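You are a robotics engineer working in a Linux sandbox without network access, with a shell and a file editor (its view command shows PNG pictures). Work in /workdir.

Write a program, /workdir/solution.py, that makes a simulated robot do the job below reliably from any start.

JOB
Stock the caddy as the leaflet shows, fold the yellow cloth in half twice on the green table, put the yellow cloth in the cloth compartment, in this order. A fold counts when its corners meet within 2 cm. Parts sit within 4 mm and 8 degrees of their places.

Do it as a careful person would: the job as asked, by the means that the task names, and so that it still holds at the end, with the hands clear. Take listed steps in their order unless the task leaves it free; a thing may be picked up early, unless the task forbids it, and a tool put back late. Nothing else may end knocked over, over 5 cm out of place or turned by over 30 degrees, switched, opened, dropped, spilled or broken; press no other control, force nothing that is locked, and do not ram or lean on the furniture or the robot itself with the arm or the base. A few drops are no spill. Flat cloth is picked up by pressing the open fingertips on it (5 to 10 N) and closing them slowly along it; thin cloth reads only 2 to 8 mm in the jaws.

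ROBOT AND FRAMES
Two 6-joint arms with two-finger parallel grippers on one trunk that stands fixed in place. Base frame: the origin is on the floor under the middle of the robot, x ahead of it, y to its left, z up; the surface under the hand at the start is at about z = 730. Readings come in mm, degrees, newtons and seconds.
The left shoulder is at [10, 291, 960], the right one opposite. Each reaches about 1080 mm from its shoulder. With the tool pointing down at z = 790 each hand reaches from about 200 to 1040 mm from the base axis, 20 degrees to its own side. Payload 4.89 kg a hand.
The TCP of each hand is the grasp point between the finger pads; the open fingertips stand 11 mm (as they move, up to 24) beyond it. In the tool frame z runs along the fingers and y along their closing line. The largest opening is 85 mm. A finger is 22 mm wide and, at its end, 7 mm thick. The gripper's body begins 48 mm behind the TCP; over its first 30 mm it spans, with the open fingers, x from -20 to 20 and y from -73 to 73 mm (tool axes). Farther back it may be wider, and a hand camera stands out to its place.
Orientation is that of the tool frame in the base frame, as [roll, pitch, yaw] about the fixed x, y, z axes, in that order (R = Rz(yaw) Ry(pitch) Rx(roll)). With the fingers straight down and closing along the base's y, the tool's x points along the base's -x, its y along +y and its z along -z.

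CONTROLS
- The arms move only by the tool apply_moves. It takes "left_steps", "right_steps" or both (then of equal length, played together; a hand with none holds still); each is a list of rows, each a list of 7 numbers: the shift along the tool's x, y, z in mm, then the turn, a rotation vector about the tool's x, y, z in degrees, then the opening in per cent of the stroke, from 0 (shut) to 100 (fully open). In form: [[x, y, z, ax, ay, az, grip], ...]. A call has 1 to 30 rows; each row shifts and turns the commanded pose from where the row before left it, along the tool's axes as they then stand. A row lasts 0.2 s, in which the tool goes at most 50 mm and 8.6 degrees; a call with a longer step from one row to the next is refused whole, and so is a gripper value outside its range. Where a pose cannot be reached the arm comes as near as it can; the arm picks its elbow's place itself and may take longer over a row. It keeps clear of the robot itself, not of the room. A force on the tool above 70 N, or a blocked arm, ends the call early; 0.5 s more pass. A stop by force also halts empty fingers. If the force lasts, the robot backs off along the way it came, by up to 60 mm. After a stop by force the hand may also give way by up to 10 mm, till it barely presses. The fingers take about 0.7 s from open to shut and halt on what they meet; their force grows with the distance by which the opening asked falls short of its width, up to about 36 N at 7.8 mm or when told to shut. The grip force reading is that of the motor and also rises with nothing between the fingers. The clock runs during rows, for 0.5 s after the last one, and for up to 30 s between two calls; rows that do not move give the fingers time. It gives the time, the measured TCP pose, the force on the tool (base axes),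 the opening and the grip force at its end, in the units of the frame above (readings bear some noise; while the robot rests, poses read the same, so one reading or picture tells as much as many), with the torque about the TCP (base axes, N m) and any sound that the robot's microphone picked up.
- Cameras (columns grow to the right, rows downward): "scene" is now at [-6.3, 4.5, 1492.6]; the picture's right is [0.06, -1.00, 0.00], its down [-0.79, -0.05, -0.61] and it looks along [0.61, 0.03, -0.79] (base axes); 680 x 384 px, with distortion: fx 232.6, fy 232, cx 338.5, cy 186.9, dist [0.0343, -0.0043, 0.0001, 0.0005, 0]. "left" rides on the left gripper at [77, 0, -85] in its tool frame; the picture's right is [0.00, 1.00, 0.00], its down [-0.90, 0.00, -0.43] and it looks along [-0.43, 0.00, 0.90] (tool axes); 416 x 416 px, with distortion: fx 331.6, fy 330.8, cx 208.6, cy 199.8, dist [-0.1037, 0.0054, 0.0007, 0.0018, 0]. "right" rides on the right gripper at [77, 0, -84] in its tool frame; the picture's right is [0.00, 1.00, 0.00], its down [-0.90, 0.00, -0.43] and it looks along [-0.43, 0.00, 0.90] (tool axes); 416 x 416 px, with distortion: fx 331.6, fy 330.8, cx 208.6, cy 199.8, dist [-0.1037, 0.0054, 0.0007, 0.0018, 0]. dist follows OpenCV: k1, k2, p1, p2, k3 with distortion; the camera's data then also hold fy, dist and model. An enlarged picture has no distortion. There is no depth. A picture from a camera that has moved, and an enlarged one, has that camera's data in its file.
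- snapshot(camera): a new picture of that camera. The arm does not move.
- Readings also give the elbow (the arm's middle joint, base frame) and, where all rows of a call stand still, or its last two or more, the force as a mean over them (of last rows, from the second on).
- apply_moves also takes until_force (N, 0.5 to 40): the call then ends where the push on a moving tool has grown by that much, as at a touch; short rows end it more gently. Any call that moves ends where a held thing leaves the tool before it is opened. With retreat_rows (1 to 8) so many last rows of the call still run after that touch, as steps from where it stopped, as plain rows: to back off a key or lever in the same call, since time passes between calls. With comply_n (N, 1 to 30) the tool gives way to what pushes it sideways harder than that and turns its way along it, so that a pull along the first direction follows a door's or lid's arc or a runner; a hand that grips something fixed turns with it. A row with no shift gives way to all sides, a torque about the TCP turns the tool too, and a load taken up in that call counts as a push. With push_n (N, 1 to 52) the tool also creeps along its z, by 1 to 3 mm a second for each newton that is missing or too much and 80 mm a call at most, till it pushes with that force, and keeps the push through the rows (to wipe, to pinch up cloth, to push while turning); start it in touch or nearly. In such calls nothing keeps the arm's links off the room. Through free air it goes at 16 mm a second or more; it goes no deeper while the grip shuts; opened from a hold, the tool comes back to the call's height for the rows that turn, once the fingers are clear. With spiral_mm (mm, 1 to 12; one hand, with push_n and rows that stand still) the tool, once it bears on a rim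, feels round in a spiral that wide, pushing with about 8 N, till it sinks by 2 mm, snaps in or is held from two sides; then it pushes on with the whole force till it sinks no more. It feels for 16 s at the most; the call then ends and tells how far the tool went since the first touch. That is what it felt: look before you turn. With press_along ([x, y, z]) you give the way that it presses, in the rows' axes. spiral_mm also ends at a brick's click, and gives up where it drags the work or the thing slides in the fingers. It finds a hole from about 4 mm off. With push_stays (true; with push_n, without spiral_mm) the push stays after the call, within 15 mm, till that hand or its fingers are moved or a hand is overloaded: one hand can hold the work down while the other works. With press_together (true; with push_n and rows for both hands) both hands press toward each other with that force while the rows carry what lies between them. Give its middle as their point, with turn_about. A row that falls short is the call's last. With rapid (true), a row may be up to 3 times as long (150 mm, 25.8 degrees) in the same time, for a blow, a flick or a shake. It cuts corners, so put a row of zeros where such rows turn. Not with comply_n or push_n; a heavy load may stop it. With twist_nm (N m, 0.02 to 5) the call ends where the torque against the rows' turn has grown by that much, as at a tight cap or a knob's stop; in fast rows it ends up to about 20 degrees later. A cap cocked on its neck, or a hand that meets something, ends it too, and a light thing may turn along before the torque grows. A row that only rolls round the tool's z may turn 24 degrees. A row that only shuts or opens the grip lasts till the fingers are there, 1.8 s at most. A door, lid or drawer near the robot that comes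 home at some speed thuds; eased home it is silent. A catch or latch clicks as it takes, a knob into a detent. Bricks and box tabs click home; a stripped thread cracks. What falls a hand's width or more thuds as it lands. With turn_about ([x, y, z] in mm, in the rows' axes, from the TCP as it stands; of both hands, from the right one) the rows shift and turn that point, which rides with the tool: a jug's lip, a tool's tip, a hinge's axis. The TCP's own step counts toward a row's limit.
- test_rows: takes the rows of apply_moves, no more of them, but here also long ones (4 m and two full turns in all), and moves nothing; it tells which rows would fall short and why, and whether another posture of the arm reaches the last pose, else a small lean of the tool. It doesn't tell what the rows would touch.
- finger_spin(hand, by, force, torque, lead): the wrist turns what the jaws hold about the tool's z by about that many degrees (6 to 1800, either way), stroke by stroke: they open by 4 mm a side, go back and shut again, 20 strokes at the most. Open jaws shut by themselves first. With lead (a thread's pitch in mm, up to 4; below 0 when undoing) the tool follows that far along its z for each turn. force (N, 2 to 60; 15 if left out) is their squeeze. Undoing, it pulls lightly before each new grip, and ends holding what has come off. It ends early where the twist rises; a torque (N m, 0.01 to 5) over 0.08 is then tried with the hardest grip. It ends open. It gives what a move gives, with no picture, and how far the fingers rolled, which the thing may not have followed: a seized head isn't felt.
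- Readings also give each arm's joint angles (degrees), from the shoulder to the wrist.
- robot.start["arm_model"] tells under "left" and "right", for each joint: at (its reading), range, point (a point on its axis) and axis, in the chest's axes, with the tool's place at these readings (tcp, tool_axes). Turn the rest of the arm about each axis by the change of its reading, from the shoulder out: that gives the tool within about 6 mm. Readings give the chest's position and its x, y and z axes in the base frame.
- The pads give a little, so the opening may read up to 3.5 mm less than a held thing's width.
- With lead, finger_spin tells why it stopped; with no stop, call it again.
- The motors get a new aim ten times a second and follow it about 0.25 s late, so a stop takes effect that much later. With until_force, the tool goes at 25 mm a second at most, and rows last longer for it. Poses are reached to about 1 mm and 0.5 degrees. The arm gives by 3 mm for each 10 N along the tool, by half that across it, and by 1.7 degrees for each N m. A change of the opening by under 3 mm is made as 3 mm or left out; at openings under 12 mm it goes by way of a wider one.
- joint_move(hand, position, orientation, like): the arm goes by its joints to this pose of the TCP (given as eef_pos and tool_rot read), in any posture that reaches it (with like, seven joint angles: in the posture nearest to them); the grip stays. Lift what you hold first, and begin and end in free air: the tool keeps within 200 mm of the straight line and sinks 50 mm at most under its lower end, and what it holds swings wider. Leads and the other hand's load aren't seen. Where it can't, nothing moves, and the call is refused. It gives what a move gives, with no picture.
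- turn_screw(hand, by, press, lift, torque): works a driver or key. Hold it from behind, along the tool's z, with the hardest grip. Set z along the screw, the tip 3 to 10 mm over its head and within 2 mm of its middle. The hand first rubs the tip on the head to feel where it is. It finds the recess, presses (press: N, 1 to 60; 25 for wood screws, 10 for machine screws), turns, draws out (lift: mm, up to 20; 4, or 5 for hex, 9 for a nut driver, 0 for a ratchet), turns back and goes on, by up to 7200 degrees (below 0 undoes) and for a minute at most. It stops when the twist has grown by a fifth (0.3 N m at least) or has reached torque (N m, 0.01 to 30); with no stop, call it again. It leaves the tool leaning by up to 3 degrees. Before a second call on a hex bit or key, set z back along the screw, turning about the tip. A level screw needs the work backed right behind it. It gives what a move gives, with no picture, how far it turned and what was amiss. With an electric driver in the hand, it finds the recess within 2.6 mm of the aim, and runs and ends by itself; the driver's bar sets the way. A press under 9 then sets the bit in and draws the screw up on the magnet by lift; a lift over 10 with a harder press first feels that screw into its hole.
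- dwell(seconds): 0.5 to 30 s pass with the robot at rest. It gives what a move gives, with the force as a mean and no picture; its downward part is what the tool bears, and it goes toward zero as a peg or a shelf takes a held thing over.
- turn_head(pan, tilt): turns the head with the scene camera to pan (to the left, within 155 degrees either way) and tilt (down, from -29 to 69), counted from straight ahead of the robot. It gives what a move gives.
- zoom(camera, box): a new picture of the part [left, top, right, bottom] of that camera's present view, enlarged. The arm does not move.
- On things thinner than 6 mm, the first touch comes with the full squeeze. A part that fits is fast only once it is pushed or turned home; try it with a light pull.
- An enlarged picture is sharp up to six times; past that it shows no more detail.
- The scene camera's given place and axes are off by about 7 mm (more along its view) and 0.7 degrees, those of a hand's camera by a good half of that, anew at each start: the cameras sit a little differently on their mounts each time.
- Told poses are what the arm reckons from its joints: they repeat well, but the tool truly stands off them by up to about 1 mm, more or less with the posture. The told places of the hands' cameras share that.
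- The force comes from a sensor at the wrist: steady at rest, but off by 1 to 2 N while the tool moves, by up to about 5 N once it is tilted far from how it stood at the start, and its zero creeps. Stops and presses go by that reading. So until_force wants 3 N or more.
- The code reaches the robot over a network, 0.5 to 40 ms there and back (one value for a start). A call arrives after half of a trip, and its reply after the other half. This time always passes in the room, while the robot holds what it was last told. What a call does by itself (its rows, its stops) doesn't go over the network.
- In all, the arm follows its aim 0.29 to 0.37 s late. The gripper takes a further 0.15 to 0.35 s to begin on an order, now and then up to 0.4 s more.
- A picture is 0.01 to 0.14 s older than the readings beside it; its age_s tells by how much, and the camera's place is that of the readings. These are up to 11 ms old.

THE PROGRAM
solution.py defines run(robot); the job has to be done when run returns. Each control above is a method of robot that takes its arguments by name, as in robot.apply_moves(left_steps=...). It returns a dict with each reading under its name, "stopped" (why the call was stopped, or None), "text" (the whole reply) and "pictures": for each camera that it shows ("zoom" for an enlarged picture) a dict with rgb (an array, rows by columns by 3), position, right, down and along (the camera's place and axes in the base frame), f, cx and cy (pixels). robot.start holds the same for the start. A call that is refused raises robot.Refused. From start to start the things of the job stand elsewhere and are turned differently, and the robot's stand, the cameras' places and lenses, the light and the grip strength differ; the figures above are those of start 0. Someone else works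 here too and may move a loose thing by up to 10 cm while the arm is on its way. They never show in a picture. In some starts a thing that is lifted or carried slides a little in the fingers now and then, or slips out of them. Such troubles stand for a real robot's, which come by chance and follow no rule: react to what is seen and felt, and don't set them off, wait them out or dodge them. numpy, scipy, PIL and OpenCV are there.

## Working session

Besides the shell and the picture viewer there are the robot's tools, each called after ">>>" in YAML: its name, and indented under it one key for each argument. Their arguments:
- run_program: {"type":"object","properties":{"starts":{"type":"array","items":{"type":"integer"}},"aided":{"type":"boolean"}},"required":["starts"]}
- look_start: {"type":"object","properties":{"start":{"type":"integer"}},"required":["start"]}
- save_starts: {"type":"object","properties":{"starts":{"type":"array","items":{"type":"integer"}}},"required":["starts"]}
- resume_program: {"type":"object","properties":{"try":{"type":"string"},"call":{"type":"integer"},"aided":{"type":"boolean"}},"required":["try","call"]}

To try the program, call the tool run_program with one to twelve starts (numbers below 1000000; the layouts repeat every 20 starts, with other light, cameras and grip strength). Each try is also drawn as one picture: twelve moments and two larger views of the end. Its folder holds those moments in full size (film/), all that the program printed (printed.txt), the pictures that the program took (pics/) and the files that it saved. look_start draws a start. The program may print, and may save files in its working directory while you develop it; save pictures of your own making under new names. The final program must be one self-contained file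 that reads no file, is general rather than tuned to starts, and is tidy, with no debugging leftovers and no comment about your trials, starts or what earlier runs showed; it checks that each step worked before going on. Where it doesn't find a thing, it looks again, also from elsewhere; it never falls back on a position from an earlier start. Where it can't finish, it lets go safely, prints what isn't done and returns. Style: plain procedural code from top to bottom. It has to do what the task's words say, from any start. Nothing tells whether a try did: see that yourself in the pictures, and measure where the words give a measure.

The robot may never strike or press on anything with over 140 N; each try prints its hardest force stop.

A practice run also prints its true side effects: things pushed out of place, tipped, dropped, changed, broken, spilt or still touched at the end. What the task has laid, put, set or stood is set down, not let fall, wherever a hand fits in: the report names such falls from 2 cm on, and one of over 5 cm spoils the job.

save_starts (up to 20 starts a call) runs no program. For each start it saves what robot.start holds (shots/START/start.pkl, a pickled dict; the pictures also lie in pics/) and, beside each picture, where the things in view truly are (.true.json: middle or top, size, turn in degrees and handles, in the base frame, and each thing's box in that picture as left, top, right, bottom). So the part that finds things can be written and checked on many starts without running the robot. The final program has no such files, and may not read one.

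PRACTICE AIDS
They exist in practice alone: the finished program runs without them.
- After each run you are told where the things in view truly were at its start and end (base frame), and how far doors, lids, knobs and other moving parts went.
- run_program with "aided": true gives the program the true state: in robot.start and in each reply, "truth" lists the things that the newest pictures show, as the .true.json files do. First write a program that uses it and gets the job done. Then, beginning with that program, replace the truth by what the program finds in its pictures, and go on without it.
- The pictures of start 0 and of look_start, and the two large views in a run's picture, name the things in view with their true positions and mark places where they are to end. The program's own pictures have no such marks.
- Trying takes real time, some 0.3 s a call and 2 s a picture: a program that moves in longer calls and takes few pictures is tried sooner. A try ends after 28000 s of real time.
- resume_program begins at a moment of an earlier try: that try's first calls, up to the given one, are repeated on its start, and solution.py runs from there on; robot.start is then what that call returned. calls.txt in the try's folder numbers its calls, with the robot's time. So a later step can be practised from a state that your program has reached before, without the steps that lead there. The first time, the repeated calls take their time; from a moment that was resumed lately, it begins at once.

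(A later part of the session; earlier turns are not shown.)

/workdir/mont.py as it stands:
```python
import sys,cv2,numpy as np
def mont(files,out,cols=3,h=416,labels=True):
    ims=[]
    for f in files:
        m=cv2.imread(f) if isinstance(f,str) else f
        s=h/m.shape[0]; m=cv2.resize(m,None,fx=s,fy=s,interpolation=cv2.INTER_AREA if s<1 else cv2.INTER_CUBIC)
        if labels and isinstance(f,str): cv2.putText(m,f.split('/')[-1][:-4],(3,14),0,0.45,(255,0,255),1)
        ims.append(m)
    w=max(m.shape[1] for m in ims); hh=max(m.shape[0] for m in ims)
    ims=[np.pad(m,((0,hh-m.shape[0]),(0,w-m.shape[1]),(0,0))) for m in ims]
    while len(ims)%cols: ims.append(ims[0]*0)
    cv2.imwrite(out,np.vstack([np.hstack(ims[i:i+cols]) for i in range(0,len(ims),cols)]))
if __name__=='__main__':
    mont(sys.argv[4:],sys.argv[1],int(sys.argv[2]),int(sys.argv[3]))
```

```bash
cd /workdir; ls; ls dev; wc -l dev/*.py; cat dev/lib4.py
```

```text
dev
mont.py
pics
runs
seq.py
shots
show.sh
solution.py
start0
arm.py
e1.py
e2.py
e3.py
e4.py
e5.py
e6.py
flat2.py
flat3.py
flat4.py
layouts.pkl
lib0.py
lib1.py
lib2.py
lib3.py
lib4.py
m0.py
m1.py
m2.py
m3.py
m4.py
mkset.py
mock.py
mock2.py
p1.py
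pairs.pkl
sc.py
sc2.py
sil.pkl
t4.py
t5.py
   13 dev/arm.py
   38 dev/e1.py
   53 dev/e2.py
   14 dev/e3.py
   44 dev/e4.py
   12 dev/e5.py
   54 dev/e6.py
   57 dev/flat2.py
   79 dev/flat3.py
  158 dev/flat4.py
   63 dev/lib0.py
  129 dev/lib1.py
  166 dev/lib2.py
  177 dev/lib3.py
  208 dev/lib4.py
   33 dev/m0.py
   34 dev/m1.py
   26 dev/m2.py
   38 dev/m3.py
   81 dev/m4.py
   13 dev/mkset.py
   25 dev/mock.py
   10 dev/mock2.py
   20 dev/p1.py
   36 dev/sc.py
   26 dev/sc2.py
   10 dev/t4.py
   13 dev/t5.py
 1630 total
import numpy as np, cv2, time, pickle
from scipy.spatial.transform import Rotation as Rot
S={}
def print(*a):
    open('log.txt','a').write(' '.join(str(v) for v in a)+'\n')
HANDS=('left','right')
def unit(v):
    v=np.array(v,float); return v/np.linalg.norm(v)
def heading(v): return float(np.degrees(np.arctan2(v[1],v[0])))
def way(a): return np.array([np.cos(np.radians(a)),np.sin(np.radians(a))])
def wrap(a,per=360): return (a+per/2)%per-per/2
def begin(robot):
    S['robot']=robot; S['r']=robot.start; S['t0']=time.time()
    S['grip']={h:min(100,robot.start[h+'_width']/85*100) if robot.start[h+'_width']>12 else 0 for h in HANDS}
    S['cmd']={h:pose(h) for h in HANDS}
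def call(name,**kw):
    r=getattr(S['robot'],name)(**kw)
    if 'left_eef_pos' in r: S['r']=r
    return r
def pose(h):
    r=S['r']; return np.array(r[h+'_eef_pos'],float),Rot.from_euler('xyz',r[h+'_tool_rot'],degrees=True).as_matrix()
def down(yaw=0,lean=0,side=0):
    return Rot.from_euler('z',yaw,degrees=True).as_matrix()@np.diag([-1.,1,-1])@Rot.from_euler('yx',[-lean,side],degrees=True).as_matrix()
def tip(d,a):
    "rotation that leans the fingers' direction toward horizontal d by a"
    d=unit(d); return Rot.from_rotvec(np.radians(a)*np.array([d[1],-d[0],0])).as_matrix()
def reach(h,p,R):
    s=1 if h=='left' else -1
    W=np.array(p)-242*R[:,2]-[60,420*s,960]
    phi=np.arctan2(W[1],W[0])+s*np.arcsin(min(1,134/np.hypot(W[0],W[1])))
    n=np.array([-np.sin(phi),np.cos(phi),0]); a=unit(np.cross(R[:,2],n))
    v=W-100*a; v-=n*(v@n)
    q7=s*np.degrees(np.arctan2(-R[:,0]@np.cross(a,R[:,2]),-R[:,0]@a))
    return np.linalg.norm(v),q7
def move(left=None,right=None,step=45,turn=8,wait=0,**kw):
    ways={h:w for h,w in(('left',left),('right',right)) if w is not None}
    cur={h:S['cmd'][h] for h in ways}; rows={h:[] for h in ways}
    for k in range(len(next(iter(ways.values())))):
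        n=1; seg={}
        for h,w in ways.items():
            p,R,g=(list(w[k])+[None,None])[:3]
            p0,R0=cur[h]; p=p0 if p is None else np.array(p,float); R=R0 if R is None else R
            rv=Rot.from_matrix(R0.T@R).as_rotvec()
            n=max(n,int(np.ceil(np.linalg.norm(p-p0)/step)),int(np.ceil(np.degrees(np.linalg.norm(rv))/turn)))
            seg[h]=(p0,R0,p,rv,g); cur[h]=(p,R)
            d,q=reach(h,p,R)
            if d>812 or abs(q)>170: print('REACH',h,p.round(),round(d),round(q))
        for h,(p0,R0,p,rv,g) in seg.items():
            g0=S['grip'][h]; g=g0 if g is None else g
            for i in range(n):
                Ri=R0@Rot.from_rotvec(rv*i/n).as_matrix()
                rows[h].append([*map(float,Ri.T@(p-p0)/n),*map(float,np.degrees(rv)/n),float(g)])
            S['grip'][h]=g
    for h in rows: rows[h]+=[[0,0,0,0,0,0,float(S['grip'][h])]]*wait
    N=len(next(iter(rows.values())))
    for i in range(0,N,30):
        r=call('apply_moves',**{h+'_steps':v[i:i+30] for h,v in rows.items()},**kw)
        if r['stopped']: print('STOP',r['stopped'][:110]); break
    for h in ways:
        p,R=pose(h); e=np.linalg.norm(p-cur[h][0])
        if e>6 and not r['stopped'] and not kw: print('OFF',h,round(e,1),[l for l in r['text'].split('\n') if not l.startswith(('left','right','chest','head','time'))])
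        S['cmd'][h]=pose(h) if r['stopped'] or 'push_n' in kw or e>6 else cur[h]
    return r
def go(h,p=None,R=None,g=None,**kw): return move(**{h:[(p,R,g)]},**kw)
def grip(hs,gs,**kw):
    hs=[hs] if isinstance(hs,str) else hs
    for h in hs: S['grip'][h]=gs[-1]
    r=call('apply_moves',**{h+'_steps':[[0,0,0,0,0,0,float(g)] for g in gs] for h in hs},**kw)
    if r['stopped']: print('STOP grip',r['stopped'][:110])
    if kw or r['stopped']:
        for h in hs: S['cmd'][h]=pose(h)
    return r
def st(h,tag=''):
    r=S['r']; print(tag,'t',r['time'],'real',round(time.time()-S['t0']),h,r[h+'_eef_pos'],r[h+'_tool_rot'],'F',r[h+'_ft_force'],'w',r[h+'_width'],'gf',r[h+'_grasp_force'])
def proj(c,P):
    P=np.atleast_2d(np.array(P,float))-c['position']
    x=P@c['right']/(P@c['along']); y=P@c['down']/(P@c['along'])
    if 'dist' in c:
        k1,k2,p1,p2,k3=c['dist']; r2=x*x+y*y; f=1+k1*r2+k2*r2*r2
        x,y=x*f+2*p1*x*y+p2*(r2+2*x*x),y*f+p1*(r2+2*y*y)+2*p2*x*y
    return np.c_[c['f']*x+c['cx'],c.get('fy',c['f'])*y+c['cy']]
def zoom_at(P,size):
    c=S.get('scene') or S['robot'].start['pictures'].get('scene')
    if c is None: c=S['scene']=call('snapshot',camera='scene')['pictures']['scene']
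    u=proj(c,P)[0]; hh=size/2*c['f']/((np.array(P)-c['position'])@c['along']); w=hh*680/384
    b=[max(0,u[0]-w),max(0,u[1]-hh),min(680,u[0]+w),min(384,u[1]+hh)]
    return call('zoom',camera='scene',box=[int(v) for v in b])
def truth(r,name):
    for t in r.get('truth') or []:
        if t['name']==name: S[name]=t; return t
def cloth(r,tag=''):
    t=truth(r,'yellow cloth')
    if t: print(tag,'cloth',t['centre'],t['own_corners'],t.get('lies_open'),{k:v for k,v in t.items() if k not in('name','centre','own_corners','lies_open','corners')})
    return t
def rectify(c,o,n,z=732,res=1.):
    X,Y=np.meshgrid(o[0]+np.arange(n)*res,o[1]+np.arange(n)*res)
    u=proj(c,np.c_[X.ravel(),Y.ravel(),np.full(X.size,z)]).reshape(n,n,2).astype(np.float32)
    return cv2.remap(c['rgb'],u[...,0],u[...,1],cv2.INTER_LINEAR)

def yellow(rgb):
    r,g,b=cv2.GaussianBlur(rgb,(0,0),0.8).astype(float).transpose(2,0,1)
    return ((r>g*0.9)&(r-b>0.36*r)&(g>0.6*r)&(r>40)).astype(np.uint8)
def outline(c,mid):
    o=np.array(mid[:2])-300; im=rectify(c,o,600); m=yellow(im)
    cs,_=cv2.findContours(m,cv2.RETR_EXTERNAL,cv2.CHAIN_APPROX_NONE)
    k=max(cs,key=cv2.contourArea)
    return (k[:,0]+o).astype(float),im,o
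def look(mid,tag):
    p=np.array([min(mid[0]+30,720),mid[1],1130.])
    ways={'left':[leaned('left',tips('left')[:2],300,upright(S['cmd']['left'][1])),(*leaned('left',p[:2],376,down(0,-12)),100)]}
    if S['cmd']['right'][0][1]>-350:
        move(right=[(S['cmd']['right'][0]+[-60,-60,max(0,1000-S['cmd']['right'][0][2])],),([480,-400,1030],down())],left=[(S['cmd']['left'][0]+[0,0,max(0,1000-S['cmd']['left'][0][2])],),(None,)])
    move(**ways,wait=1)
    r=call('snapshot',camera='left'); t=cloth(r,tag)
    k,im,o=outline(r['pictures']['left'],mid)
    im=np.ascontiguousarray(im.transpose(1,0,2)[::-1,::-1,::-1])
    px=lambda q:(int(599-(q[1]-o[1])),int(599-(q[0]-o[0])))
    for q,_ in vertices(k): cv2.circle(im,px(q),3,(0,0,255),1)
    for i,q in enumerate(t['own_corners']): cv2.putText(im,str(i),(px(q)[0]-4,px(q)[1]+4),0,0.45,(255,0,0),1)
    S['n']=S.get('n',0)+1
    cv2.imwrite(f"top{S['n']:02d}_{tag}.png",im[70:530,40:560])
    print('area',round(area(k),3))
    return k,t
def area(k): return cv2.contourArea(k.astype(np.float32))/275**2
def inward(k,q,r=45):
    m=np.zeros((2*r+1,2*r+1),np.uint8); cv2.fillPoly(m,[np.round(k-q+r).astype(np.int32)],1)
    y,x=np.nonzero(m); v=np.c_[x,y]-r; v=v[np.hypot(*v.T)<r]
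    if not len(v): return np.array([1.,0]),0
    return unit(v.mean(0)+1e-6),len(v)/(np.pi*r*r)*360
def vertices(k):
    "[(point, bluntness)]"
    P=cv2.approxPolyDP(k.astype(np.float32)[:,None],4,True)[:,0].astype(float); out=[]
    for q in sorted(P,key=lambda q:inward(k,q,40)[1]):
        d,a=inward(k,q,40)
        if a<155 and all(np.linalg.norm(q-o[0])>22 for o in out):
            near=k[np.linalg.norm(k-q,axis=1)<14]; q=near[np.argmin(near@d)]
            out.append((q,(max(0,inward(k,q,16)[1]-100)+max(0,inward(k,q,40)[1]-98))/20))
    return out
def ext(w): return 11+np.sqrt(57.15**2-(w/2-4.9)**2)-43.9
def tcp(q,R,w,h=0):
    low=R[:,2]*ext(w)+R[:,0]*-11*np.sign(R[2,0])*(abs(R[2,0])>.05)
    return np.array([*q,731+h])-low
def Rz(a): return Rot.from_euler('z',a,degrees=True).as_matrix()
def norm(v): return float(np.linalg.norm(v))
SH={'left':np.array([60,420.]),'right':np.array([60,-420.])}
def leaned(h,q,z,R):
    for a in range(0,46,3):
        Ra=tip(np.array(q)-SH[h],a)@R; p=np.array([*q,730+z])-24*Ra[:,2]
        if reach(h,p,Ra)[0]<798: break
    return p,Ra
def tips(h):
    p,R=S['cmd'][h]; return p+24*R[:,2]
def clearance(p,R,w):
    B=np.array([[77,0,-95,34],[0,w/2+18,-50,22],[0,-w/2-18,-50,22],[0,0,-110,45],[0,0,-170,45],[0,0,-242,60],[0,w/2+4,10,11],[0,-w/2-4,10,11]])
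    P=p+B[:,:3]@R.T; best=1e9
    for c,half,A in S['boxes']:
        d=abs((P-c)@A)-half; best=min(best,(np.linalg.norm(np.maximum(d,0),axis=1)+np.minimum(d.max(1),0)-B[:,3]).min())
    return min(best,(P[:4,2]-B[:4,3]).min()-730)
def pinch_pose(h,q,d,turn=0,to=None,w=44,slack=45):
    "(cost,R)"
    best=(99,None)
    for off in [o for o in(0,15,-15,30,-30,45,-45) if abs(o)<=slack]:
        for flip in(0,180):
            for lean in(0,12,-12,22,-22,32,-32):
                yaw=wrap(heading(d)+off+flip); c=abs(off)/30+abs(lean)/25+abs(yaw)/400
                if c>=best[0]: continue
                R=down(yaw,lean); p=tcp(q,R,w); dist,q7=reach(h,p,R)
                if dist>800 or reach(h,p+[0,0,50],R)[0]>806 or abs(q7)>155 or clearance(p,R,w)<6: continue
                if to is not None:
                    q2=reach(h,*leaned(h,to,100,down(yaw+turn)))[1]
                    if abs(q2)>155 or abs(q2-q7)>160: continue
                best=(c,R)
    return best
def upright(R): return down(heading(R[:2,1])-90)
def pinch(g,w=44,f=6,tag='',pull=None):
    "g: hand -> (xy, R)"
    if any(norm(tips(h)[:2]-q)>40 for h,(q,R) in g.items()):
        move(**{h:[(*leaned(h,q,max(120,tips(h)[2]-880),R),w/.85),(tcp(q,R,w,50),R),(tcp(q,R,w,12),)] for h,(q,R) in g.items()},wait=1)
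    else: move(**{h:[(tcp(q,R,w,12),R,w/.85)] for h,(q,R) in g.items()},wait=3)
    F0={h:S['r'][h+'_ft_force'][2] for h in g}
    move(**{h:[(tcp(q,R,w,-1),)] for h,(q,R) in g.items()},step=7,wait=1)
    for i in range(3):
        F={h:S['r'][h+'_ft_force'][2]-F0[h] for h in g}
        if all(abs(v-f)<2.5 for v in F.values()): break
        move(**{h:[(S['cmd'][h][0]+[0,0,np.clip((F[h]-f)/3.3,-4,8)],)] for h in g},wait=1)
    t=S['r']['time']
    move(**{h:[(S['cmd'][h][0]+np.array([*(pull[h] if pull else (0,0)),0.8]),None,0),(None,)] for h in g})
    F2={h:S['r'][h+'_ft_force'][2]-F0[h] for h in g}; g1={h:S['r'][h+'_grasp_force'] for h in g}; t=S['r']['time']-t
    move(**{h:[(S['cmd'][h][0]+[0,0,12],)] for h in g})
    r=S['r']
    for h in g:
        print('PINCH',tag,h[0],'w0',w,'F',round(F[h]),round(F2[h]),'w',r[h+'_width'],'gf',round(g1[h]),round(r[h+'_grasp_force']),'dt',round(t,1))
        if 0.9<r[h+'_width']<5 and r[h+'_grasp_force']<18:
            r=grip(h,[3,0,0]); print('PINCH   reshut',r[h+'_width'],r[h+'_grasp_force'])
    return {h:r[h+'_width']>0.9 for h in g}
def grab(spec,tag,w=44,pull=None):
    "spec: hand -> (point, inward dir, R)"
    todo=dict(spec); got={}
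    for n in range(3):
        g={h:(q+d*3*n,R) for h,(q,d,R) in todo.items()}
        ok=pinch(g,w+5*n,tag=f'{tag}{n}',pull=pull if n==0 else None)
        for h in g:
            if ok[h]: got[h]=g[h]; del todo[h]
        if not todo: break
    return got
def letgo(hs,w=40):
    move(**{h:[(None,None,w/.85)] for h in hs},wait=1)
    move(**{h:[leaned(h,tips(h)[:2],max(120,tips(h)[2]-730),upright(S['cmd'][h][1]))] for h in hs})
```

```bash
cd /workdir; cat dev/flat4.py dev/m0.py dev/m4.py; cat dev/arm.py; cat show.sh
```

```text
def rel(tag,size=380):
    P=np.mean([tips(h) for h in HANDS if S['r'][h+'_width']<15] or [tips('left')],0)
    t=truth(zoom_at([P[0]-40,P[1],(P[2]+730)/2],size),'yellow cloth')
    if t: print(tag,'tips',[tips(h).round().astype(int).tolist() for h in HANDS],'corners',np.array(t['own_corners']).astype(int).tolist())
    return t
def kite(k,A):
    d,_=inward(k,A,30); q=A+d*22; x=S['front']+200; y=S['wall']
    best=min(((pinch_pose('left',q,d,t,(x,y+70))[0]+abs(wrap(heading(d)+t-90))/100,t) for t in(0,45,-45,90,-90)))
    turn=best[1]; c,R=pinch_pose('left',q,d,turn,(x,y+70))
    if R is None: return None
    g=grab({'left':(q,d,R)},'kite',w=38)
    if not g: letgo(['left']); return None
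    R1=Rz(turn)@upright(R)
    move(left=[leaned('left',q,200,upright(R)),leaned('left',(x,y+580),390,R1)],wait=1)
    rel('kitehang',520)
    move(left=[leaned('left',(x,y+480),345,R1),leaned('left',(x,y+130),30,R1),leaned('left',(x,y+75),10,R1)],step=35)
    letgo(['left'])
    return np.array([x,y+55])
def span_path(D,mid,z,yaws,head=90):
    return {h:leaned(h,np.array(mid)+s*way(head)*D/2,z,down(yaws[h]+head-90)) for h,s in zip(HANDS,(1,-1))}
def carry(*ps,**kw): return move(**{h:[p[h] for p in ps] for h in HANDS},**kw)
def plan_edge(k,a,b,exact=False):
    "a for the left hand, b for the right"
    v=unit(a-b); head=wrap(heading(v)-80)+80
    if not -12<head<165: return None
    u=np.array([-v[1],v[0]]); s=-1
    if (k.mean(0)-a)@u>0: u=-u; s=1
    spec={}; cost=abs(head-80)/120
    for h,q,e in(('left',a,1),('right',b,-1)):
        d=unit(-u-e*v) if exact else inward(k,q)[0]; q=q+d*(28 if exact else 24)
        c,R=pinch_pose(h,q,d,90-head,(S['front']+180,S['wall']+187+e*115),slack=15 if exact else 45)
        if R is None: return None
        spec[h]=(q,d,R); cost+=c
    return cost,spec,head,s
def take_edge(plan,tag,x,z,w):
    _,spec,head,s=plan; v=way(head)
    g=grab(spec,tag,pull={'left':-v*10,'right':v*10},w=w)
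    if len(g)<2: letgo(HANDS); return None
    if tag=='fold': rel('pinched',330)
    a,b=g['left'][0],g['right'][0]; D=norm(a-b)-14; m=(a+b)/2
    yaws={h:heading(g[h][1][:2,1])-90+90-head for h in HANDS}; e=np.array([x,S['wall']+187])
    n=int(abs(head-90)/30)+1
    carry(span_path(D,m,110,yaws,head),*[span_path(D,m+(e-m)*f,110+(z-110)*min(1,1.5*f),yaws,head+(90-head)*f) for f in np.arange(1,n+1)/n])
    return D,yaws,e[1]
def taut(D):
    pl,pr=S['cmd']['left'][0],S['cmd']['right'][0]; e=max(10,(320-D)/2)
    move(left=[(pl+[0,e,0],)],right=[(pr-[0,e,0],)],step=4,until_force=3)
    S['cmd']={h:pose(h) for h in HANDS}; D=tips('left')[1]-tips('right')[1]; print('span',round(D),S['r']['left_width'],S['r']['right_width'])
    return D-5
def farthest(): return min(S['front']+355,60+np.sqrt(1005**2-(S['wall']+72+420)**2))
def stretch(plan):
    s=plan[3]; x0,x1=(S['front']+5,farthest()-15) if s>0 else (farthest()+10,S['front']+45)
    r=take_edge(plan,'edge',x0,275,38)
    if r is None: return []
    D,yaws,y=r; D=taut(D); print('D',round(r[0]),round(D),'dir',s); rel('hang',420)
    P=lambda x,z:span_path(D,(x,y),z,yaws)
    carry(P(x0+s*25,245),P(x0+s*85,205),P(x1-s*30,22),P(x1,8),step=30)
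    held=[tips(h)[:2] for h in HANDS]
    letgo(HANDS)
    return held
def edges(k,held,A):
    V=vertices(k); out=[]; p=lambda v:max(0,v)
    if A is not None:
        A=min((q for q,c in V),key=lambda q:norm(q-A)); C=max((q for q,c in V),key=lambda q:norm(q-A))
    for i,(a,ca) in enumerate(V):
        for j,(b,cb) in enumerate(V):
            L=norm(a-b)
            if L<180 or L>335: continue
            e=(b-a)/L; o=(k-a)@[-e[1],e[0]]; o*=np.sign(o.mean())
            c=ca+cb+p(264-L)/30+p(L-282)/25+p(-o.min()-10)/12
            if A is not None:
                if a is not A and b is not A: c+=3
                else: c-=ca if a is A else cb; c+=2*(L>290 and (a is C or b is C))
            c+=[0,.5,3][sum(any(norm(q-h)<45 for h in held) for q in(a,b))]
            if c<9:
                pl=plan_edge(k,a,b)
                if pl: out.append((c+pl[0],pl,a,b))
    return sorted(out,key=lambda e:e[0])
def square(k):
    V=[q for q,c in vertices(k) if c<1.2]
    if len(V)<4 or area(k)<.83: return None
    V=np.array(sorted(V,key=lambda q:-norm(q-k.mean(0)))[:4]); V=V[np.argsort([wrap(heading(q-k.mean(0))) for q in V])]
    L=np.linalg.norm(V-np.roll(V,1,0),axis=1); print('sides',L.round())
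    return V if L.min()>245 and L.max()<292 else None
def flatten(mid):
    held=[]; A=None; best=0; stale=0
    for n in range(8):
        k,t=look(mid,f's{n}'); mid=[S['front']+190,S['wall']+200]
        V=square(k)
        if V is not None: return k,V
        E=edges(k,held,A); print('best',[(round(e[0],1),e[2],e[3]) for e in E[:3]])
        if E and E[0][0]<(8 if A is not None or area(k)>.5 else 3):
            held=stretch(E[0][1]); A=None
        else:
            A=min(vertices(k),key=lambda v:v[1]-norm(v[0]-k.mean(0))/40+3*any(norm(v[0]-p)<45 for p in held+[A] if p is not None))[0]
            A=kite(k,A); held=[]
    return None,None
def gaps(t):
    O=np.array(t['own_corners']); return [int(np.linalg.norm(O[i]-O[j])) for i in range(4) for j in range(i)]
def snap(h,tag):
    r=call('snapshot',camera=h); cv2.imwrite(f'cam_{tag}_{h}.png',r['pictures'][h]['rgb'][...,::-1]); return r
def fold1(k,V):
    plan=plan_edge(k,V[3],V[0],True)
    if plan is None: print('no plan'); return
    x0=S['front']+10; r=take_edge(plan,'fold',x0,265,44)
    if r is None: return
    D,yaws,y=r; D=taut(D); P=lambda x,z:span_path(D,(x,y),z,yaws)
    carry(P(x0+25,240),P(x0+90,195),P(x0+200,110),P(x0+260,90),step=28)
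    t=rel('half',330)
    carry(P(x0+200,85),P(x0+150,55),step=25,wait=1)
    for h in HANDS: t=truth(snap(h,'before1'),'yellow cloth') or t
    rel('before',330)
    O=np.array(t['own_corners']); O=O[np.argsort(O[:,2])[:2],:2]; b,a=O[np.argsort(O[:,1])]; head=heading(a-b); e=(a+b)/2+way(head-90)*19
    carry(span_path(D,e+[25,0],28,yaws,head),span_path(D,e,6,yaws,head),step=20,wait=1)
    for h in HANDS: snap(h,'held1')
    rel('held',330)
    letgo(HANDS)
    return True
def fold2(k):
    box=cv2.boxPoints(cv2.minAreaRect(k.astype(np.float32))).astype(float)
    i=np.argsort(box[:,1]); a=box[i[:2]].mean(0); b=box[i[2:]].mean(0); u=unit(a-b); v=np.array([-u[1],u[0]])
    R=down(heading(v)); g=grab({'left':(a-u*29,-u,R)},'fold2_')
    if not g: return
    snap('left','pinched2'); rel('pinched2',330)
    x,y=S['front']+170,S['wall']+70; P=lambda yy,z,xx=x,R=down():leaned('left',(xx,yy),z,R)
    move(left=[leaned('left',g['left'][0],100,R),P(y,250)],wait=2)
    rel('hang2',400)
    move(left=[P(y+25,220),P(y+90,180),P(y+200,100),P(y+260,85)],step=28)
    rel('half2',330)
    move(left=[P(y+200,80),P(y+150,55)],step=25,wait=1); t=truth(snap('left','before2'),'yellow cloth'); rel('before2',330)
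    O=np.array(t['own_corners']); O=O[np.argsort(O[:,1])[:2],:2].mean(0)
    move(left=[P(O[1]+33,28,O[0]+68),P(O[1]+8,8,O[0]+68)],step=20,wait=1)
    snap('left','held2'); rel('held2',330); letgo(['left'])
    return True
def stow(k):
    box=cv2.boxPoints(cv2.minAreaRect(k.astype(np.float32))).astype(float)
    i=np.argsort(box[:,1]); a=box[i[:2]].mean(0); b=box[i[2:]].mean(0); u=unit(a-b); v=np.array([-u[1],u[0]])
    R=down(heading(v)); g=grab({'left':(a-u*33-v*12,-u,R)},'stow_',w=50)
    if not g: return
    cx,cy=S['caddy']; x=cx+66-12; P=lambda yy,z:leaned('left',(x,yy),z,down())
    move(left=[leaned('left',g['left'][0],180,R),P(cy+75,180)],wait=2); rel('hang3',300)
    move(left=[P(cy+72,118),P(cy+50,95),P(cy-40,32),P(cy-60,20)],step=20); rel('held3',300)
    letgo(['left'],28)
def run(robot):
    begin(robot)
    c=cloth(robot.start); cad=truth(robot.start,'grey caddy')['centre']
    S['caddy']=cad[:2]; S['front']=cad[0]-195; S['wall']=cad[1]+93
    I=np.eye(3); S['boxes']=[(np.array([*cad[:2],744]),np.array([155,93,14]),I),(np.array([cad[0]-50,cad[1],785]),np.array([20,80,48]),I),
      (np.array([cad[0]+194+48+10,cad[1]+120,862]),np.array([10,210,141]),Rot.from_euler('y',20,degrees=True).as_matrix())]
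    k,V=flatten(c['centre']); W=[S['front']+170,S['wall']+200]
    if k is None: return
    print('FLAT',S['r']['time'],gaps(S['yellow cloth']))
    if not fold1(k,V): return
    k,t=look(W,'fold1'); print('FOLD1',gaps(t))
    if not fold2(k): return
    k,t=look(W,'fold2'); print('FOLD2',gaps(t))
    stow(k)
    k,t=look([cad[0]+66,cad[1]+40],'stow'); print('STOW',gaps(t))
def setup(robot):
    begin(robot); cad=CAD
    S['caddy']=cad[:2]; S['front']=cad[0]-195; S['wall']=cad[1]+93
    I=np.eye(3); S['boxes']=[(np.array([*cad[:2],744]),np.array([155,93,14]),I),(np.array([cad[0]-50,cad[1],785]),np.array([20,80,48]),I),
      (np.array([cad[0]+194+48+10,cad[1]+120,862]),np.array([10,210,141]),Rot.from_euler('y',20,degrees=True).as_matrix())]
CAD=[603,-140]


def press_rows(hs,widths,shift,f):
    n=len(widths); rows={}
    for h in hs:
        R=S['cmd'][h][1]; d=R.T@np.array([*(shift[h] if shift else (0,0)),0.]); w0=S['grip'][h]*.85
        rows[h+'_steps']=[[0,0,0,0,0,0,w0/.85]]*4+[[*map(float,d*abs(b-a)/abs(widths[-1]-w0)),0,0,0,b/.85] for a,b in zip([w0]+widths,widths)]
        S['grip'][h]=widths[-1]/.85
    r=call('apply_moves',**rows,push_n=f)
    if r['stopped']: print('STOP press',r['stopped'][:100])
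    for h in hs: S['cmd'][h]=pose(h)
    return r
def press_pinch(g,w=44,f=7,tag='',dw=4,lift=10,pull=None):
    move(**{h:[(*leaned(h,q,max(120,tips(h)[2]-880),R),w/.85),(tcp(q,R,w,50),R),(tcp(q,R,w,4),)] for h,(q,R) in g.items()},wait=1)
    t=S['r']['time']; F0={h:S['r'][h+'_ft_force'][2] for h in g}
    r=press_rows(list(g),[float(v) for v in np.arange(w-dw,11,-dw)]+[0,0],pull,f)
    move(**{h:[(S['cmd'][h][0]+[0,0,lift],)] for h in g})
    for h in g: print('PINCH',tag,h[0],'w0',w,'F',round(r[h+'_ft_force'][2]-F0[h]),'z',r[h+'_eef_pos'][2],'w',r[h+'_width'],S['r'][h+'_width'],'gf',S['r'][h+'_grasp_force'],'dt',round(r['time']-t,1))
    return {h:S['r'][h+'_width']>.9 for h in g}
def unpinch(hs,w,push=None,f=4):
    F0={h:S['r'][h+'_ft_force'][2] for h in hs}; t=S['r']['time']
    r=press_rows(hs,[float(v) for v in np.arange(12,w,4)]+[w,w],push,f)
    print('UNPINCH',[(round(r[h+'_ft_force'][2]-F0[h]),r[h+'_eef_pos'][2],r[h+'_width']) for h in hs],round(r['time']-t,1))
    move(**{h:[(S['cmd'][h][0]+[0,0,25],),leaned(h,tips(h)[:2],120,upright(S['cmd'][h][1]))] for h in hs})
def corners(t): return np.array(t['own_corners'],float)
def extremes(k):
    m=k.mean(0); return [k[np.argmax((k-m)@d)] for d in([-1,-1],[1,-1],[-1,1],[1,1])]
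def links(h,p,R):
    "points along the arm from the elbow to the gripper's body"
    s=1 if h=='left' else -1; base=np.array([60,420.*s,960])
    W=np.array(p)-242*R[:,2]; d=W-base
    phi=np.arctan2(d[1],d[0])+s*np.arcsin(min(1,134/np.hypot(d[0],d[1])))
    n=np.array([-np.sin(phi),np.cos(phi),0]); W2=W-100*unit(np.cross(R[:,2],n)); W1=W2+s*127*n
    v=W1-base; v-=n*(v@n); L=min(norm(v),816); e=unit(v); a=(L*L+425**2-392**2)/(2*L)
    E=base-s*7*n+a*e+np.sqrt(max(0,425**2-a*a))*np.cross(e,n)
    P=[E,W1,W2,W,p-100*R[:,2]]
    return np.vstack([np.linspace(a,b,int(norm(b-a)/25)+2) for a,b in zip(P,P[1:])]),P
def apart(l,r):
    A,B=links('left',*l)[0],links('right',*r)[0]
    return np.linalg.norm(A[:,None]-B,axis=2).min()
def contact(R,w):
    "the lowest point of the fingertips, in tool axes"
    return np.array([-11*np.sign(R[2,0])*(abs(R[2,0])>.05),0,ext(w)])
def at(h,q,z,R,c):
    for a in range(0,46,3):
        Ra=tip(np.array(q)-SH[h],a)@R; p=np.array([*q,730+z])-Ra@c
        if reach(h,p,Ra)[0]<798: break
    return p,Ra
def press(hs,f):
    F0={h:S['r'][h+'_ft_force'][2] for h in hs}; F={h:0 for h in hs}
    for i in range(5):
        move(**{h:[(S['cmd'][h][0]-[0,0,(6 if i==0 else 3) if F[h]<1 else np.clip((f-F[h])/3.3,-6,4)],)] for h in hs},wait=1)
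        F={h:S['r'][h+'_ft_force'][2]-F0[h] for h in hs}
        if all(abs(v-f)<max(1.5,f/4) for v in F.values()): break
    return F0,F
def slide(hs,w0,widths,shift):
    p={h:S['cmd'][h][0] for h in hs}; e=widths[-1]
    return move(**{h:[(p[h]+np.array([*shift[h],0])*(w-w0)/(e-w0)-S['cmd'][h][1][:,2]*(ext(w)-ext(w0))*.7,None,w/.85) for w in widths] for h in hs})
def pinch_pair(g,w,f,pull,tag):
    move(**{h:[(*at(h,q,max(130,tips(h)[2]-880),R,contact(R,w)),w/.85),at(h,q,50,R,contact(R,w)),at(h,q,6,R,contact(R,w))] for h,(q,R) in g.items()},wait=2)
    t=S['r']['time']; F0,F=press(list(g),f)
    r=slide(list(g),w,[*np.arange(w-5,11,-5),0,0],pull)
    move(**{h:[(S['cmd'][h][0]+[0,0,14],)] for h in g})
    for h in g: print('PINCH',tag,h[0],'w0',w,'F',round(F[h]),round(r[h+'_ft_force'][2]-F0[h]),'z',r[h+'_eef_pos'][2],'w',r[h+'_width'],S['r'][h+'_width'],'gf',S['r'][h+'_grasp_force'],'dt',round(r['time']-t,1))
def unpinch(hs,w,push,f=4):
    t=S['r']['time']; F0,F=press(hs,f); r=slide(hs,0,[*np.arange(14,w,6),w,w],push)
    print('UNPINCH',[(round(F[h]),round(r[h+'_ft_force'][2]-F0[h])) for h in hs],round(r['time']-t,1))
    move(**{h:[(S['cmd'][h][0]+[0,0,25],),(S['cmd'][h][0]+[0,0,120],)] for h in hs})
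def pair(G,mid,z,head,D=None):
    P={h:at(h,np.array(mid)+s*way(head)*(D or G['D'])/2,z,Rz(head)@G[h],contact(G[h],0)) for h,s in zip(HANDS,(1,-1))}
    a=apart(P['left'],P['right'])
    if a<135: print('CLOSE',round(a),mid,z,head)
    return P
def take(a,b,inner,dep,w,f,lean,flips,tag):
    "inner: +1 if the cloth lies to the right of the line from b to a"
    v=unit(a-b); head=heading(v); u=inner*np.array([v[1],-v[0]]); e=dep*.707; pull=w*.22; G={'D':norm(a-b)-2*e-2*pull}; g={}
    for h,q,s in(('left',a,1),('right',b,-1)):
        d=unit(u-s*v); R=tip(d,lean)@down(heading(d)+flips[h]); g[h]=(q+d*dep,R); G[h]=Rz(-head)@R
        print(h,'reach',np.round(reach(h,tcp(g[h][0],R,w),R)),'clear',round(clearance(tcp(g[h][0],R,w),R,w)))
    pinch_pair(g,w,f,{'left':-v*pull,'right':v*pull},tag); rel(tag,330)
    G.update(e=e,pull=pull,w=w,head=head,mid=(a+b)/2+u*e,inner=inner); return G
def hang_fold(G,start,head,tr,tag):
    u=way(head-90)*G['inner']; P=lambda s,z:pair(G,start+u*s,z,head)
    carry(pair(G,G['mid'],110,G['head']),P(0,262),wait=1)
    carry(P(25,238),P(90,195),P(200,110),P(250,90),step=28)
    carry(P(200,85),P(150,55),step=25,wait=1)
    t=rel('before'+tag,330); O=corners(t)[tr,:2]
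    if tag=='1': b,a=O[np.argsort(O[:,1])]; head=heading(a-b); m=(a+b)/2+way(head-90)*G['inner']*G['e']
    else: m=O.mean(0)+u*G['e']+way(head)*(G['D']/2+G['e']+G['pull'])
    carry(pair(G,m+u*25,28,head),pair(G,m,7,head),step=20,wait=2)
    rel('held'+tag,330); v=way(head)*G['pull']
    unpinch(HANDS,G['w'],{'left':v,'right':-v})
def run(robot):
    setup(robot); W=[600,140]
    k,t=look(W,'flat'); O=corners(t); i=np.argsort(O[:,0]); b,a=O[i[:2]][np.argsort(O[i[:2],1])][:,:2]
    G=take(a,b,1,28,44,6,0,{'left':0,'right':0},'pinch1'); G['D']=272-2*G['e']-2*G['pull']-3
    hang_fold(G,np.array([S['front']+10,S['wall']+215]),90,i[2:],'1')
    k,t=look(W,'fold1'); print('FOLD1',gaps(t)); b,a,_,_=extremes(k)
    G=take(a,b,-1,28,40,8,24,{'left':180,'right':0},'pinch2')
    hang_fold(G,np.array([S['front']+150,S['wall']+70]),0,np.argsort(corners(t)[:,1])[2:],'2')
    k,t=look(W,'fold2'); print('FOLD2',gaps(t)); b,a,_,_=extremes(k)
    G=take(a,b,-1,30,42,10,24,{'left':180,'right':0},'pinch3')
    cx,cy=S['caddy']; P=lambda x,z:pair(G,(x,cy),z,90)
    carry(pair(G,G['mid'],250,G['head']),pair(G,(cx+66,cy+170),250,30),pair(G,(cx+66,cy+90),250,60),P(cx+66,250),P(cx+5,150),wait=1); rel('hang3',300)
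    carry(P(cx+3,118),P(cx+25,95),P(cx+100,30),P(cx+116,16),step=20); rel('held3',300)
    move(**{h:[(None,None,30)] for h in HANDS},wait=2); shift([0,0,200])
    k,t=look([cx+66,cy+40],'stow'); print('STOW',gaps(t))
def shift(*offs,**kw): return move(**{h:[(S['cmd'][h][0]+o,) for o in offs] for h in HANDS},**kw)
def links(h,p,R):
    "points along the arm from the elbow to the gripper's body"
    s=1 if h=='left' else -1; base=np.array([60,420.*s,960])
    W=np.array(p)-242*R[:,2]; d=W-base
    phi=np.arctan2(d[1],d[0])+s*np.arcsin(min(1,134/np.hypot(d[0],d[1])))
    n=np.array([-np.sin(phi),np.cos(phi),0]); W2=W-100*unit(np.cross(R[:,2],n)); W1=W2+s*127*n
    v=W1-base; v-=n*(v@n); L=min(norm(v),816); e=unit(v); a=(L*L+425**2-392**2)/(2*L)
    E=base-s*7*n+a*e+np.sqrt(max(0,425**2-a*a))*np.cross(e,n)
    P=[E,W1,W2,W,p-100*R[:,2]]
    return np.vstack([np.linspace(a,b,int(norm(b-a)/25)+2) for a,b in zip(P,P[1:])]),P
def apart(l,r):
    A,B=links('left',*l)[0],links('right',*r)[0]
    return np.linalg.norm(A[:,None]-B,axis=2).min()
d=$(ls -d runs/* | tail -1); echo $d; date; grep -v '^area' $d/log.txt | sed 's/, \[4[0-9][0-9], -[0-9]*, [0-9]*\]\] corners/] corners/' | cut -c1-190; python3 mont.py pics/m.png ${2:-4} 270 $(ls $d/pics/*zoom.png | tail -${1:-7}) $(ls $d/cam* 2>/dev/null) $(ls $d/top* | tail -3)
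```

```bash
cd /workdir/dev && cat mock.py mock2.py; python3 mock2.py 106 130 145 2>&1 | tail -30
```

```text
import pickle,json,cv2,numpy as np,sys,os,glob
from scipy.spatial.transform import Rotation as Rot
class Mock:
    class Refused(Exception): pass
    def __init__(s,start,pics):
        s.start=pickle.load(open(f'/workdir/shots/{start}/start.pkl','rb')); s.T=list(pickle.load(open('/workdir/dev/layouts.pkl','rb'))[start].values()); s.start['truth']=s.T
        s.r={k:v for k,v in s.start.items() if k!='pictures'}; s.pics=pics; s.n=0
        s.P={h:(np.array(s.r[h+'_eef_pos']),Rot.from_euler('xyz',s.r[h+'_tool_rot'],degrees=True).as_matrix()) for h in('left','right')}
    def apply_moves(s,**kw):
        s.r=dict(s.r,stopped=None,text='')
        for h in s.P:
            p,R=s.P[h]; rows=kw.get(h+'_steps',[]); assert len(rows)<=30
            for w in rows:
                assert np.linalg.norm(w[:3])<=50 and np.linalg.norm(w[3:6])<=8.6 and 0<=w[6]<=100,w
                p=p+R@w[:3]; R=R@Rot.from_rotvec(np.radians(w[3:6])).as_matrix(); s.r[h+'_width']=max(2,w[6]*.85)
            s.P[h]=p,R; s.r[h+'_eef_pos']=list(p); s.r[h+'_tool_rot']=list(Rot.from_matrix(R).as_euler('xyz',degrees=True)); s.r[h+'_grasp_force']=36
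            s.r[h+'_ft_force']=[0,0,max(0,755-p[2])*3]
        s.r['time']+=.5+.2*max(len(kw.get(h+'_steps',[])) for h in s.P); return s.r
    def snapshot(s,camera):
        p=s.pics[min(s.n,len(s.pics)-1)]; s.n+=camera=='left'; c={k:np.array(v) if isinstance(v,list) else v for k,v in json.load(open(p[:-3]+'json')).items()}; c['rgb']=cv2.imread(p)[...,::-1].copy()
        return dict(s.r,pictures={camera:c})
    def zoom(s,camera,box): return dict(s.r,pictures={})
if __name__=='__main__':
    os.makedirs('/tmp/mock',exist_ok=True); os.chdir('/tmp/mock'); open('log.txt','w'); G={}; exec(open('/workdir/solution.py').read(),G)
    G['run'](Mock(10,sorted(glob.glob('/workdir/runs/008_start10/pics/*left.png'))[1:])); print(open('log.txt').read())
from mock import *
os.makedirs('/tmp/mock',exist_ok=True); os.chdir('/tmp/mock'); open('log.txt','w'); G={}; exec(open('/workdir/solution.py').read(),G)
m=Mock(7,sorted(glob.glob('/workdir/runs/009_start7/pics/*left.png'))[5:6]+[p for p in sorted(glob.glob('/workdir/runs/009_start7/pics/*left.png')) if p.split('/')[-1][:3] in sys.argv[1:]])
C=[[[438,7,731],[695,8,731],[698,282,731],[436,269,731]],[[543,14,731],[548,6,731],[542,278,731],[555,267,731]]]
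T=[t for t in m.T if t['name']=='yellow cloth'][0]; T['own_corners']=C[0]
z=m.zoom
def zoom(**kw):
    T['own_corners']=[[548,6,731],[548,6,731],[542,278,731],[542,278,731]] if m.r['time']<55 else [[548,70,731]]*4; return z(**kw)
m.zoom=zoom
G['run'](m); print(open('log.txt').read())
CLOSE 116 [558. 223.] 85 0
CLOSE 119 [558. 173.] 55 0
before2 tips [[582, 180, 790], [534, 180, 790]] corners [[548, 6, 731], [548, 6, 731], [542, 278, 731], [542, 278, 731]]
CLOSE 110 [601.50840277 322.796     ] 28 0
CLOSE 111 [601.50840277 297.796     ] 7 0
held2 tips [[625, 305, 742], [578, 305, 742]] corners [[548, 6, 731], [548, 6, 731], [542, 278, 731], [542, 278, 731]]
UNPINCH [(4, 7), (4, 7)] 4.6
fold2 cloth [634.0, 149.0, 748.0] [[548, 6, 731], [548, 6, 731], [542, 278, 731], [542, 278, 731]] 0.24 {'top_z': 783.0, 'box': [140, 116, 272, 239]}
area 0.258
FOLD2 [0, 272, 272, 272, 272, 0]
left reach [658. -19.] clear 49
right reach [511. -15.] clear 46
PINCH pinch3 l w0 42 F 9 5 z 753.2710423418077 w 2 2 gf 36 dt 3.9
PINCH pinch3 r w0 42 F 9 5 z 753.2710423418077 w 2 2 gf 36 dt 3.9
pinch3 tips [[627, 109, 745], [570, 105, 745]] corners [[548, 70, 731], [548, 70, 731], [548, 70, 731], [548, 70, 731]]
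CLOSE 129 [599.23860537  99.63673553] 250 4.763641690726178
CLOSE 129 (669, 30) 250 30
CLOSE 129 (669, -50) 250 60
CLOSE 129 (669, -140) 250 90
CLOSE 129 (608, -140) 150 90
hang3 tips [[601, -111, 885], [601, -169, 885]] corners [[548, 70, 731], [548, 70, 731], [548, 70, 731], [548, 70, 731]]
CLOSE 129 (606, -140) 118 90
CLOSE 129 (628, -140) 95 90
CLOSE 129 (703, -140) 30 90
CLOSE 129 (719, -140) 16 90
held3 tips [[712, -111, 751], [712, -169, 751]] corners [[548, 70, 731], [548, 70, 731], [548, 70, 731], [548, 70, 731]]
stow cloth [634.0, 149.0, 748.0] [[548, 70, 731], [548, 70, 731], [548, 70, 731], [548, 70, 731]] 0.24 {'top_z': 783.0, 'box': [140, 116, 272, 239]}
area 0.301
STOW [0, 0, 0, 0, 0, 0]
```

>>> resume_program:
  try: "runs/009_start7"
  call: 60
  aided: true

```text
start 7: the program ran to its end; ended at 209 s after 62 calls; force stops 0; side effects: none; picture: runs/014_start7/film.png
truly, at the start (base frame, mm): contact spray can middle [567.0, -401.0, 778.0], turned -62.0 degrees; screen cleaner middle [529.0, -324.0, 775.0], turned 109.0 degrees; dusting brush middle [681.0, -279.0, 768.0], turned 154.0 degrees; solder dispenser middle [510.0, -444.0, 761.0], turned 134.0 degrees; heat paste middle [743.0, -307.0, 749.0], turned 160.0 degrees; orange tape roll middle [792.0, -434.0, 739.0], turned -178.0 degrees; fuse pack middle [460.0, -281.0, 745.0], turned -52.0 degrees; yellow cloth middle [634.0, 149.0, 748.0], its own corners [[541.0, 184.0, 736.0], [581.0, 135.0, 731.0], [693.0, 65.0, 731.0], [655.0, 209.0, 741.0]], 24% lying open; green table top [748.0, 27.0, 730.0], turned -90.0 degrees; cloth compartment top [669.0, -140.0, 736.0], turned -90.0 degrees; grey caddy middle [603.0, -140.0, 744.0], turned -90.0 degrees
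truly, at the end (base frame, mm): contact spray can middle [567.0, -401.0, 778.0], turned -62.0 degrees; screen cleaner middle [529.0, -324.0, 775.0], turned 109.0 degrees; dusting brush middle [681.0, -279.0, 768.0], turned 154.0 degrees; solder dispenser middle [510.0, -444.0, 761.0], turned 134.0 degrees; heat paste middle [743.0, -307.0, 749.0], turned 160.0 degrees; orange tape roll middle [792.0, -434.0, 739.0], turned -178.0 degrees; fuse pack middle [460.0, -281.0, 745.0], turned -52.0 degrees; yellow cloth middle [644.0, -61.0, 755.0], its own corners [[652.0, -51.0, 743.0], [649.0, -30.0, 751.0], [611.0, -39.0, 731.0], [600.0, -60.0, 753.0]], 24% lying open; green table top [748.0, 27.0, 730.0], turned -90.0 degrees; cloth compartment top [669.0, -140.0, 736.0], turned -90.0 degrees; grey caddy middle [603.0, -140.0, 744.0], turned -90.0 degrees; leaflet middle [966.0, -95.0, 863.0], turned -92.0 degrees
```

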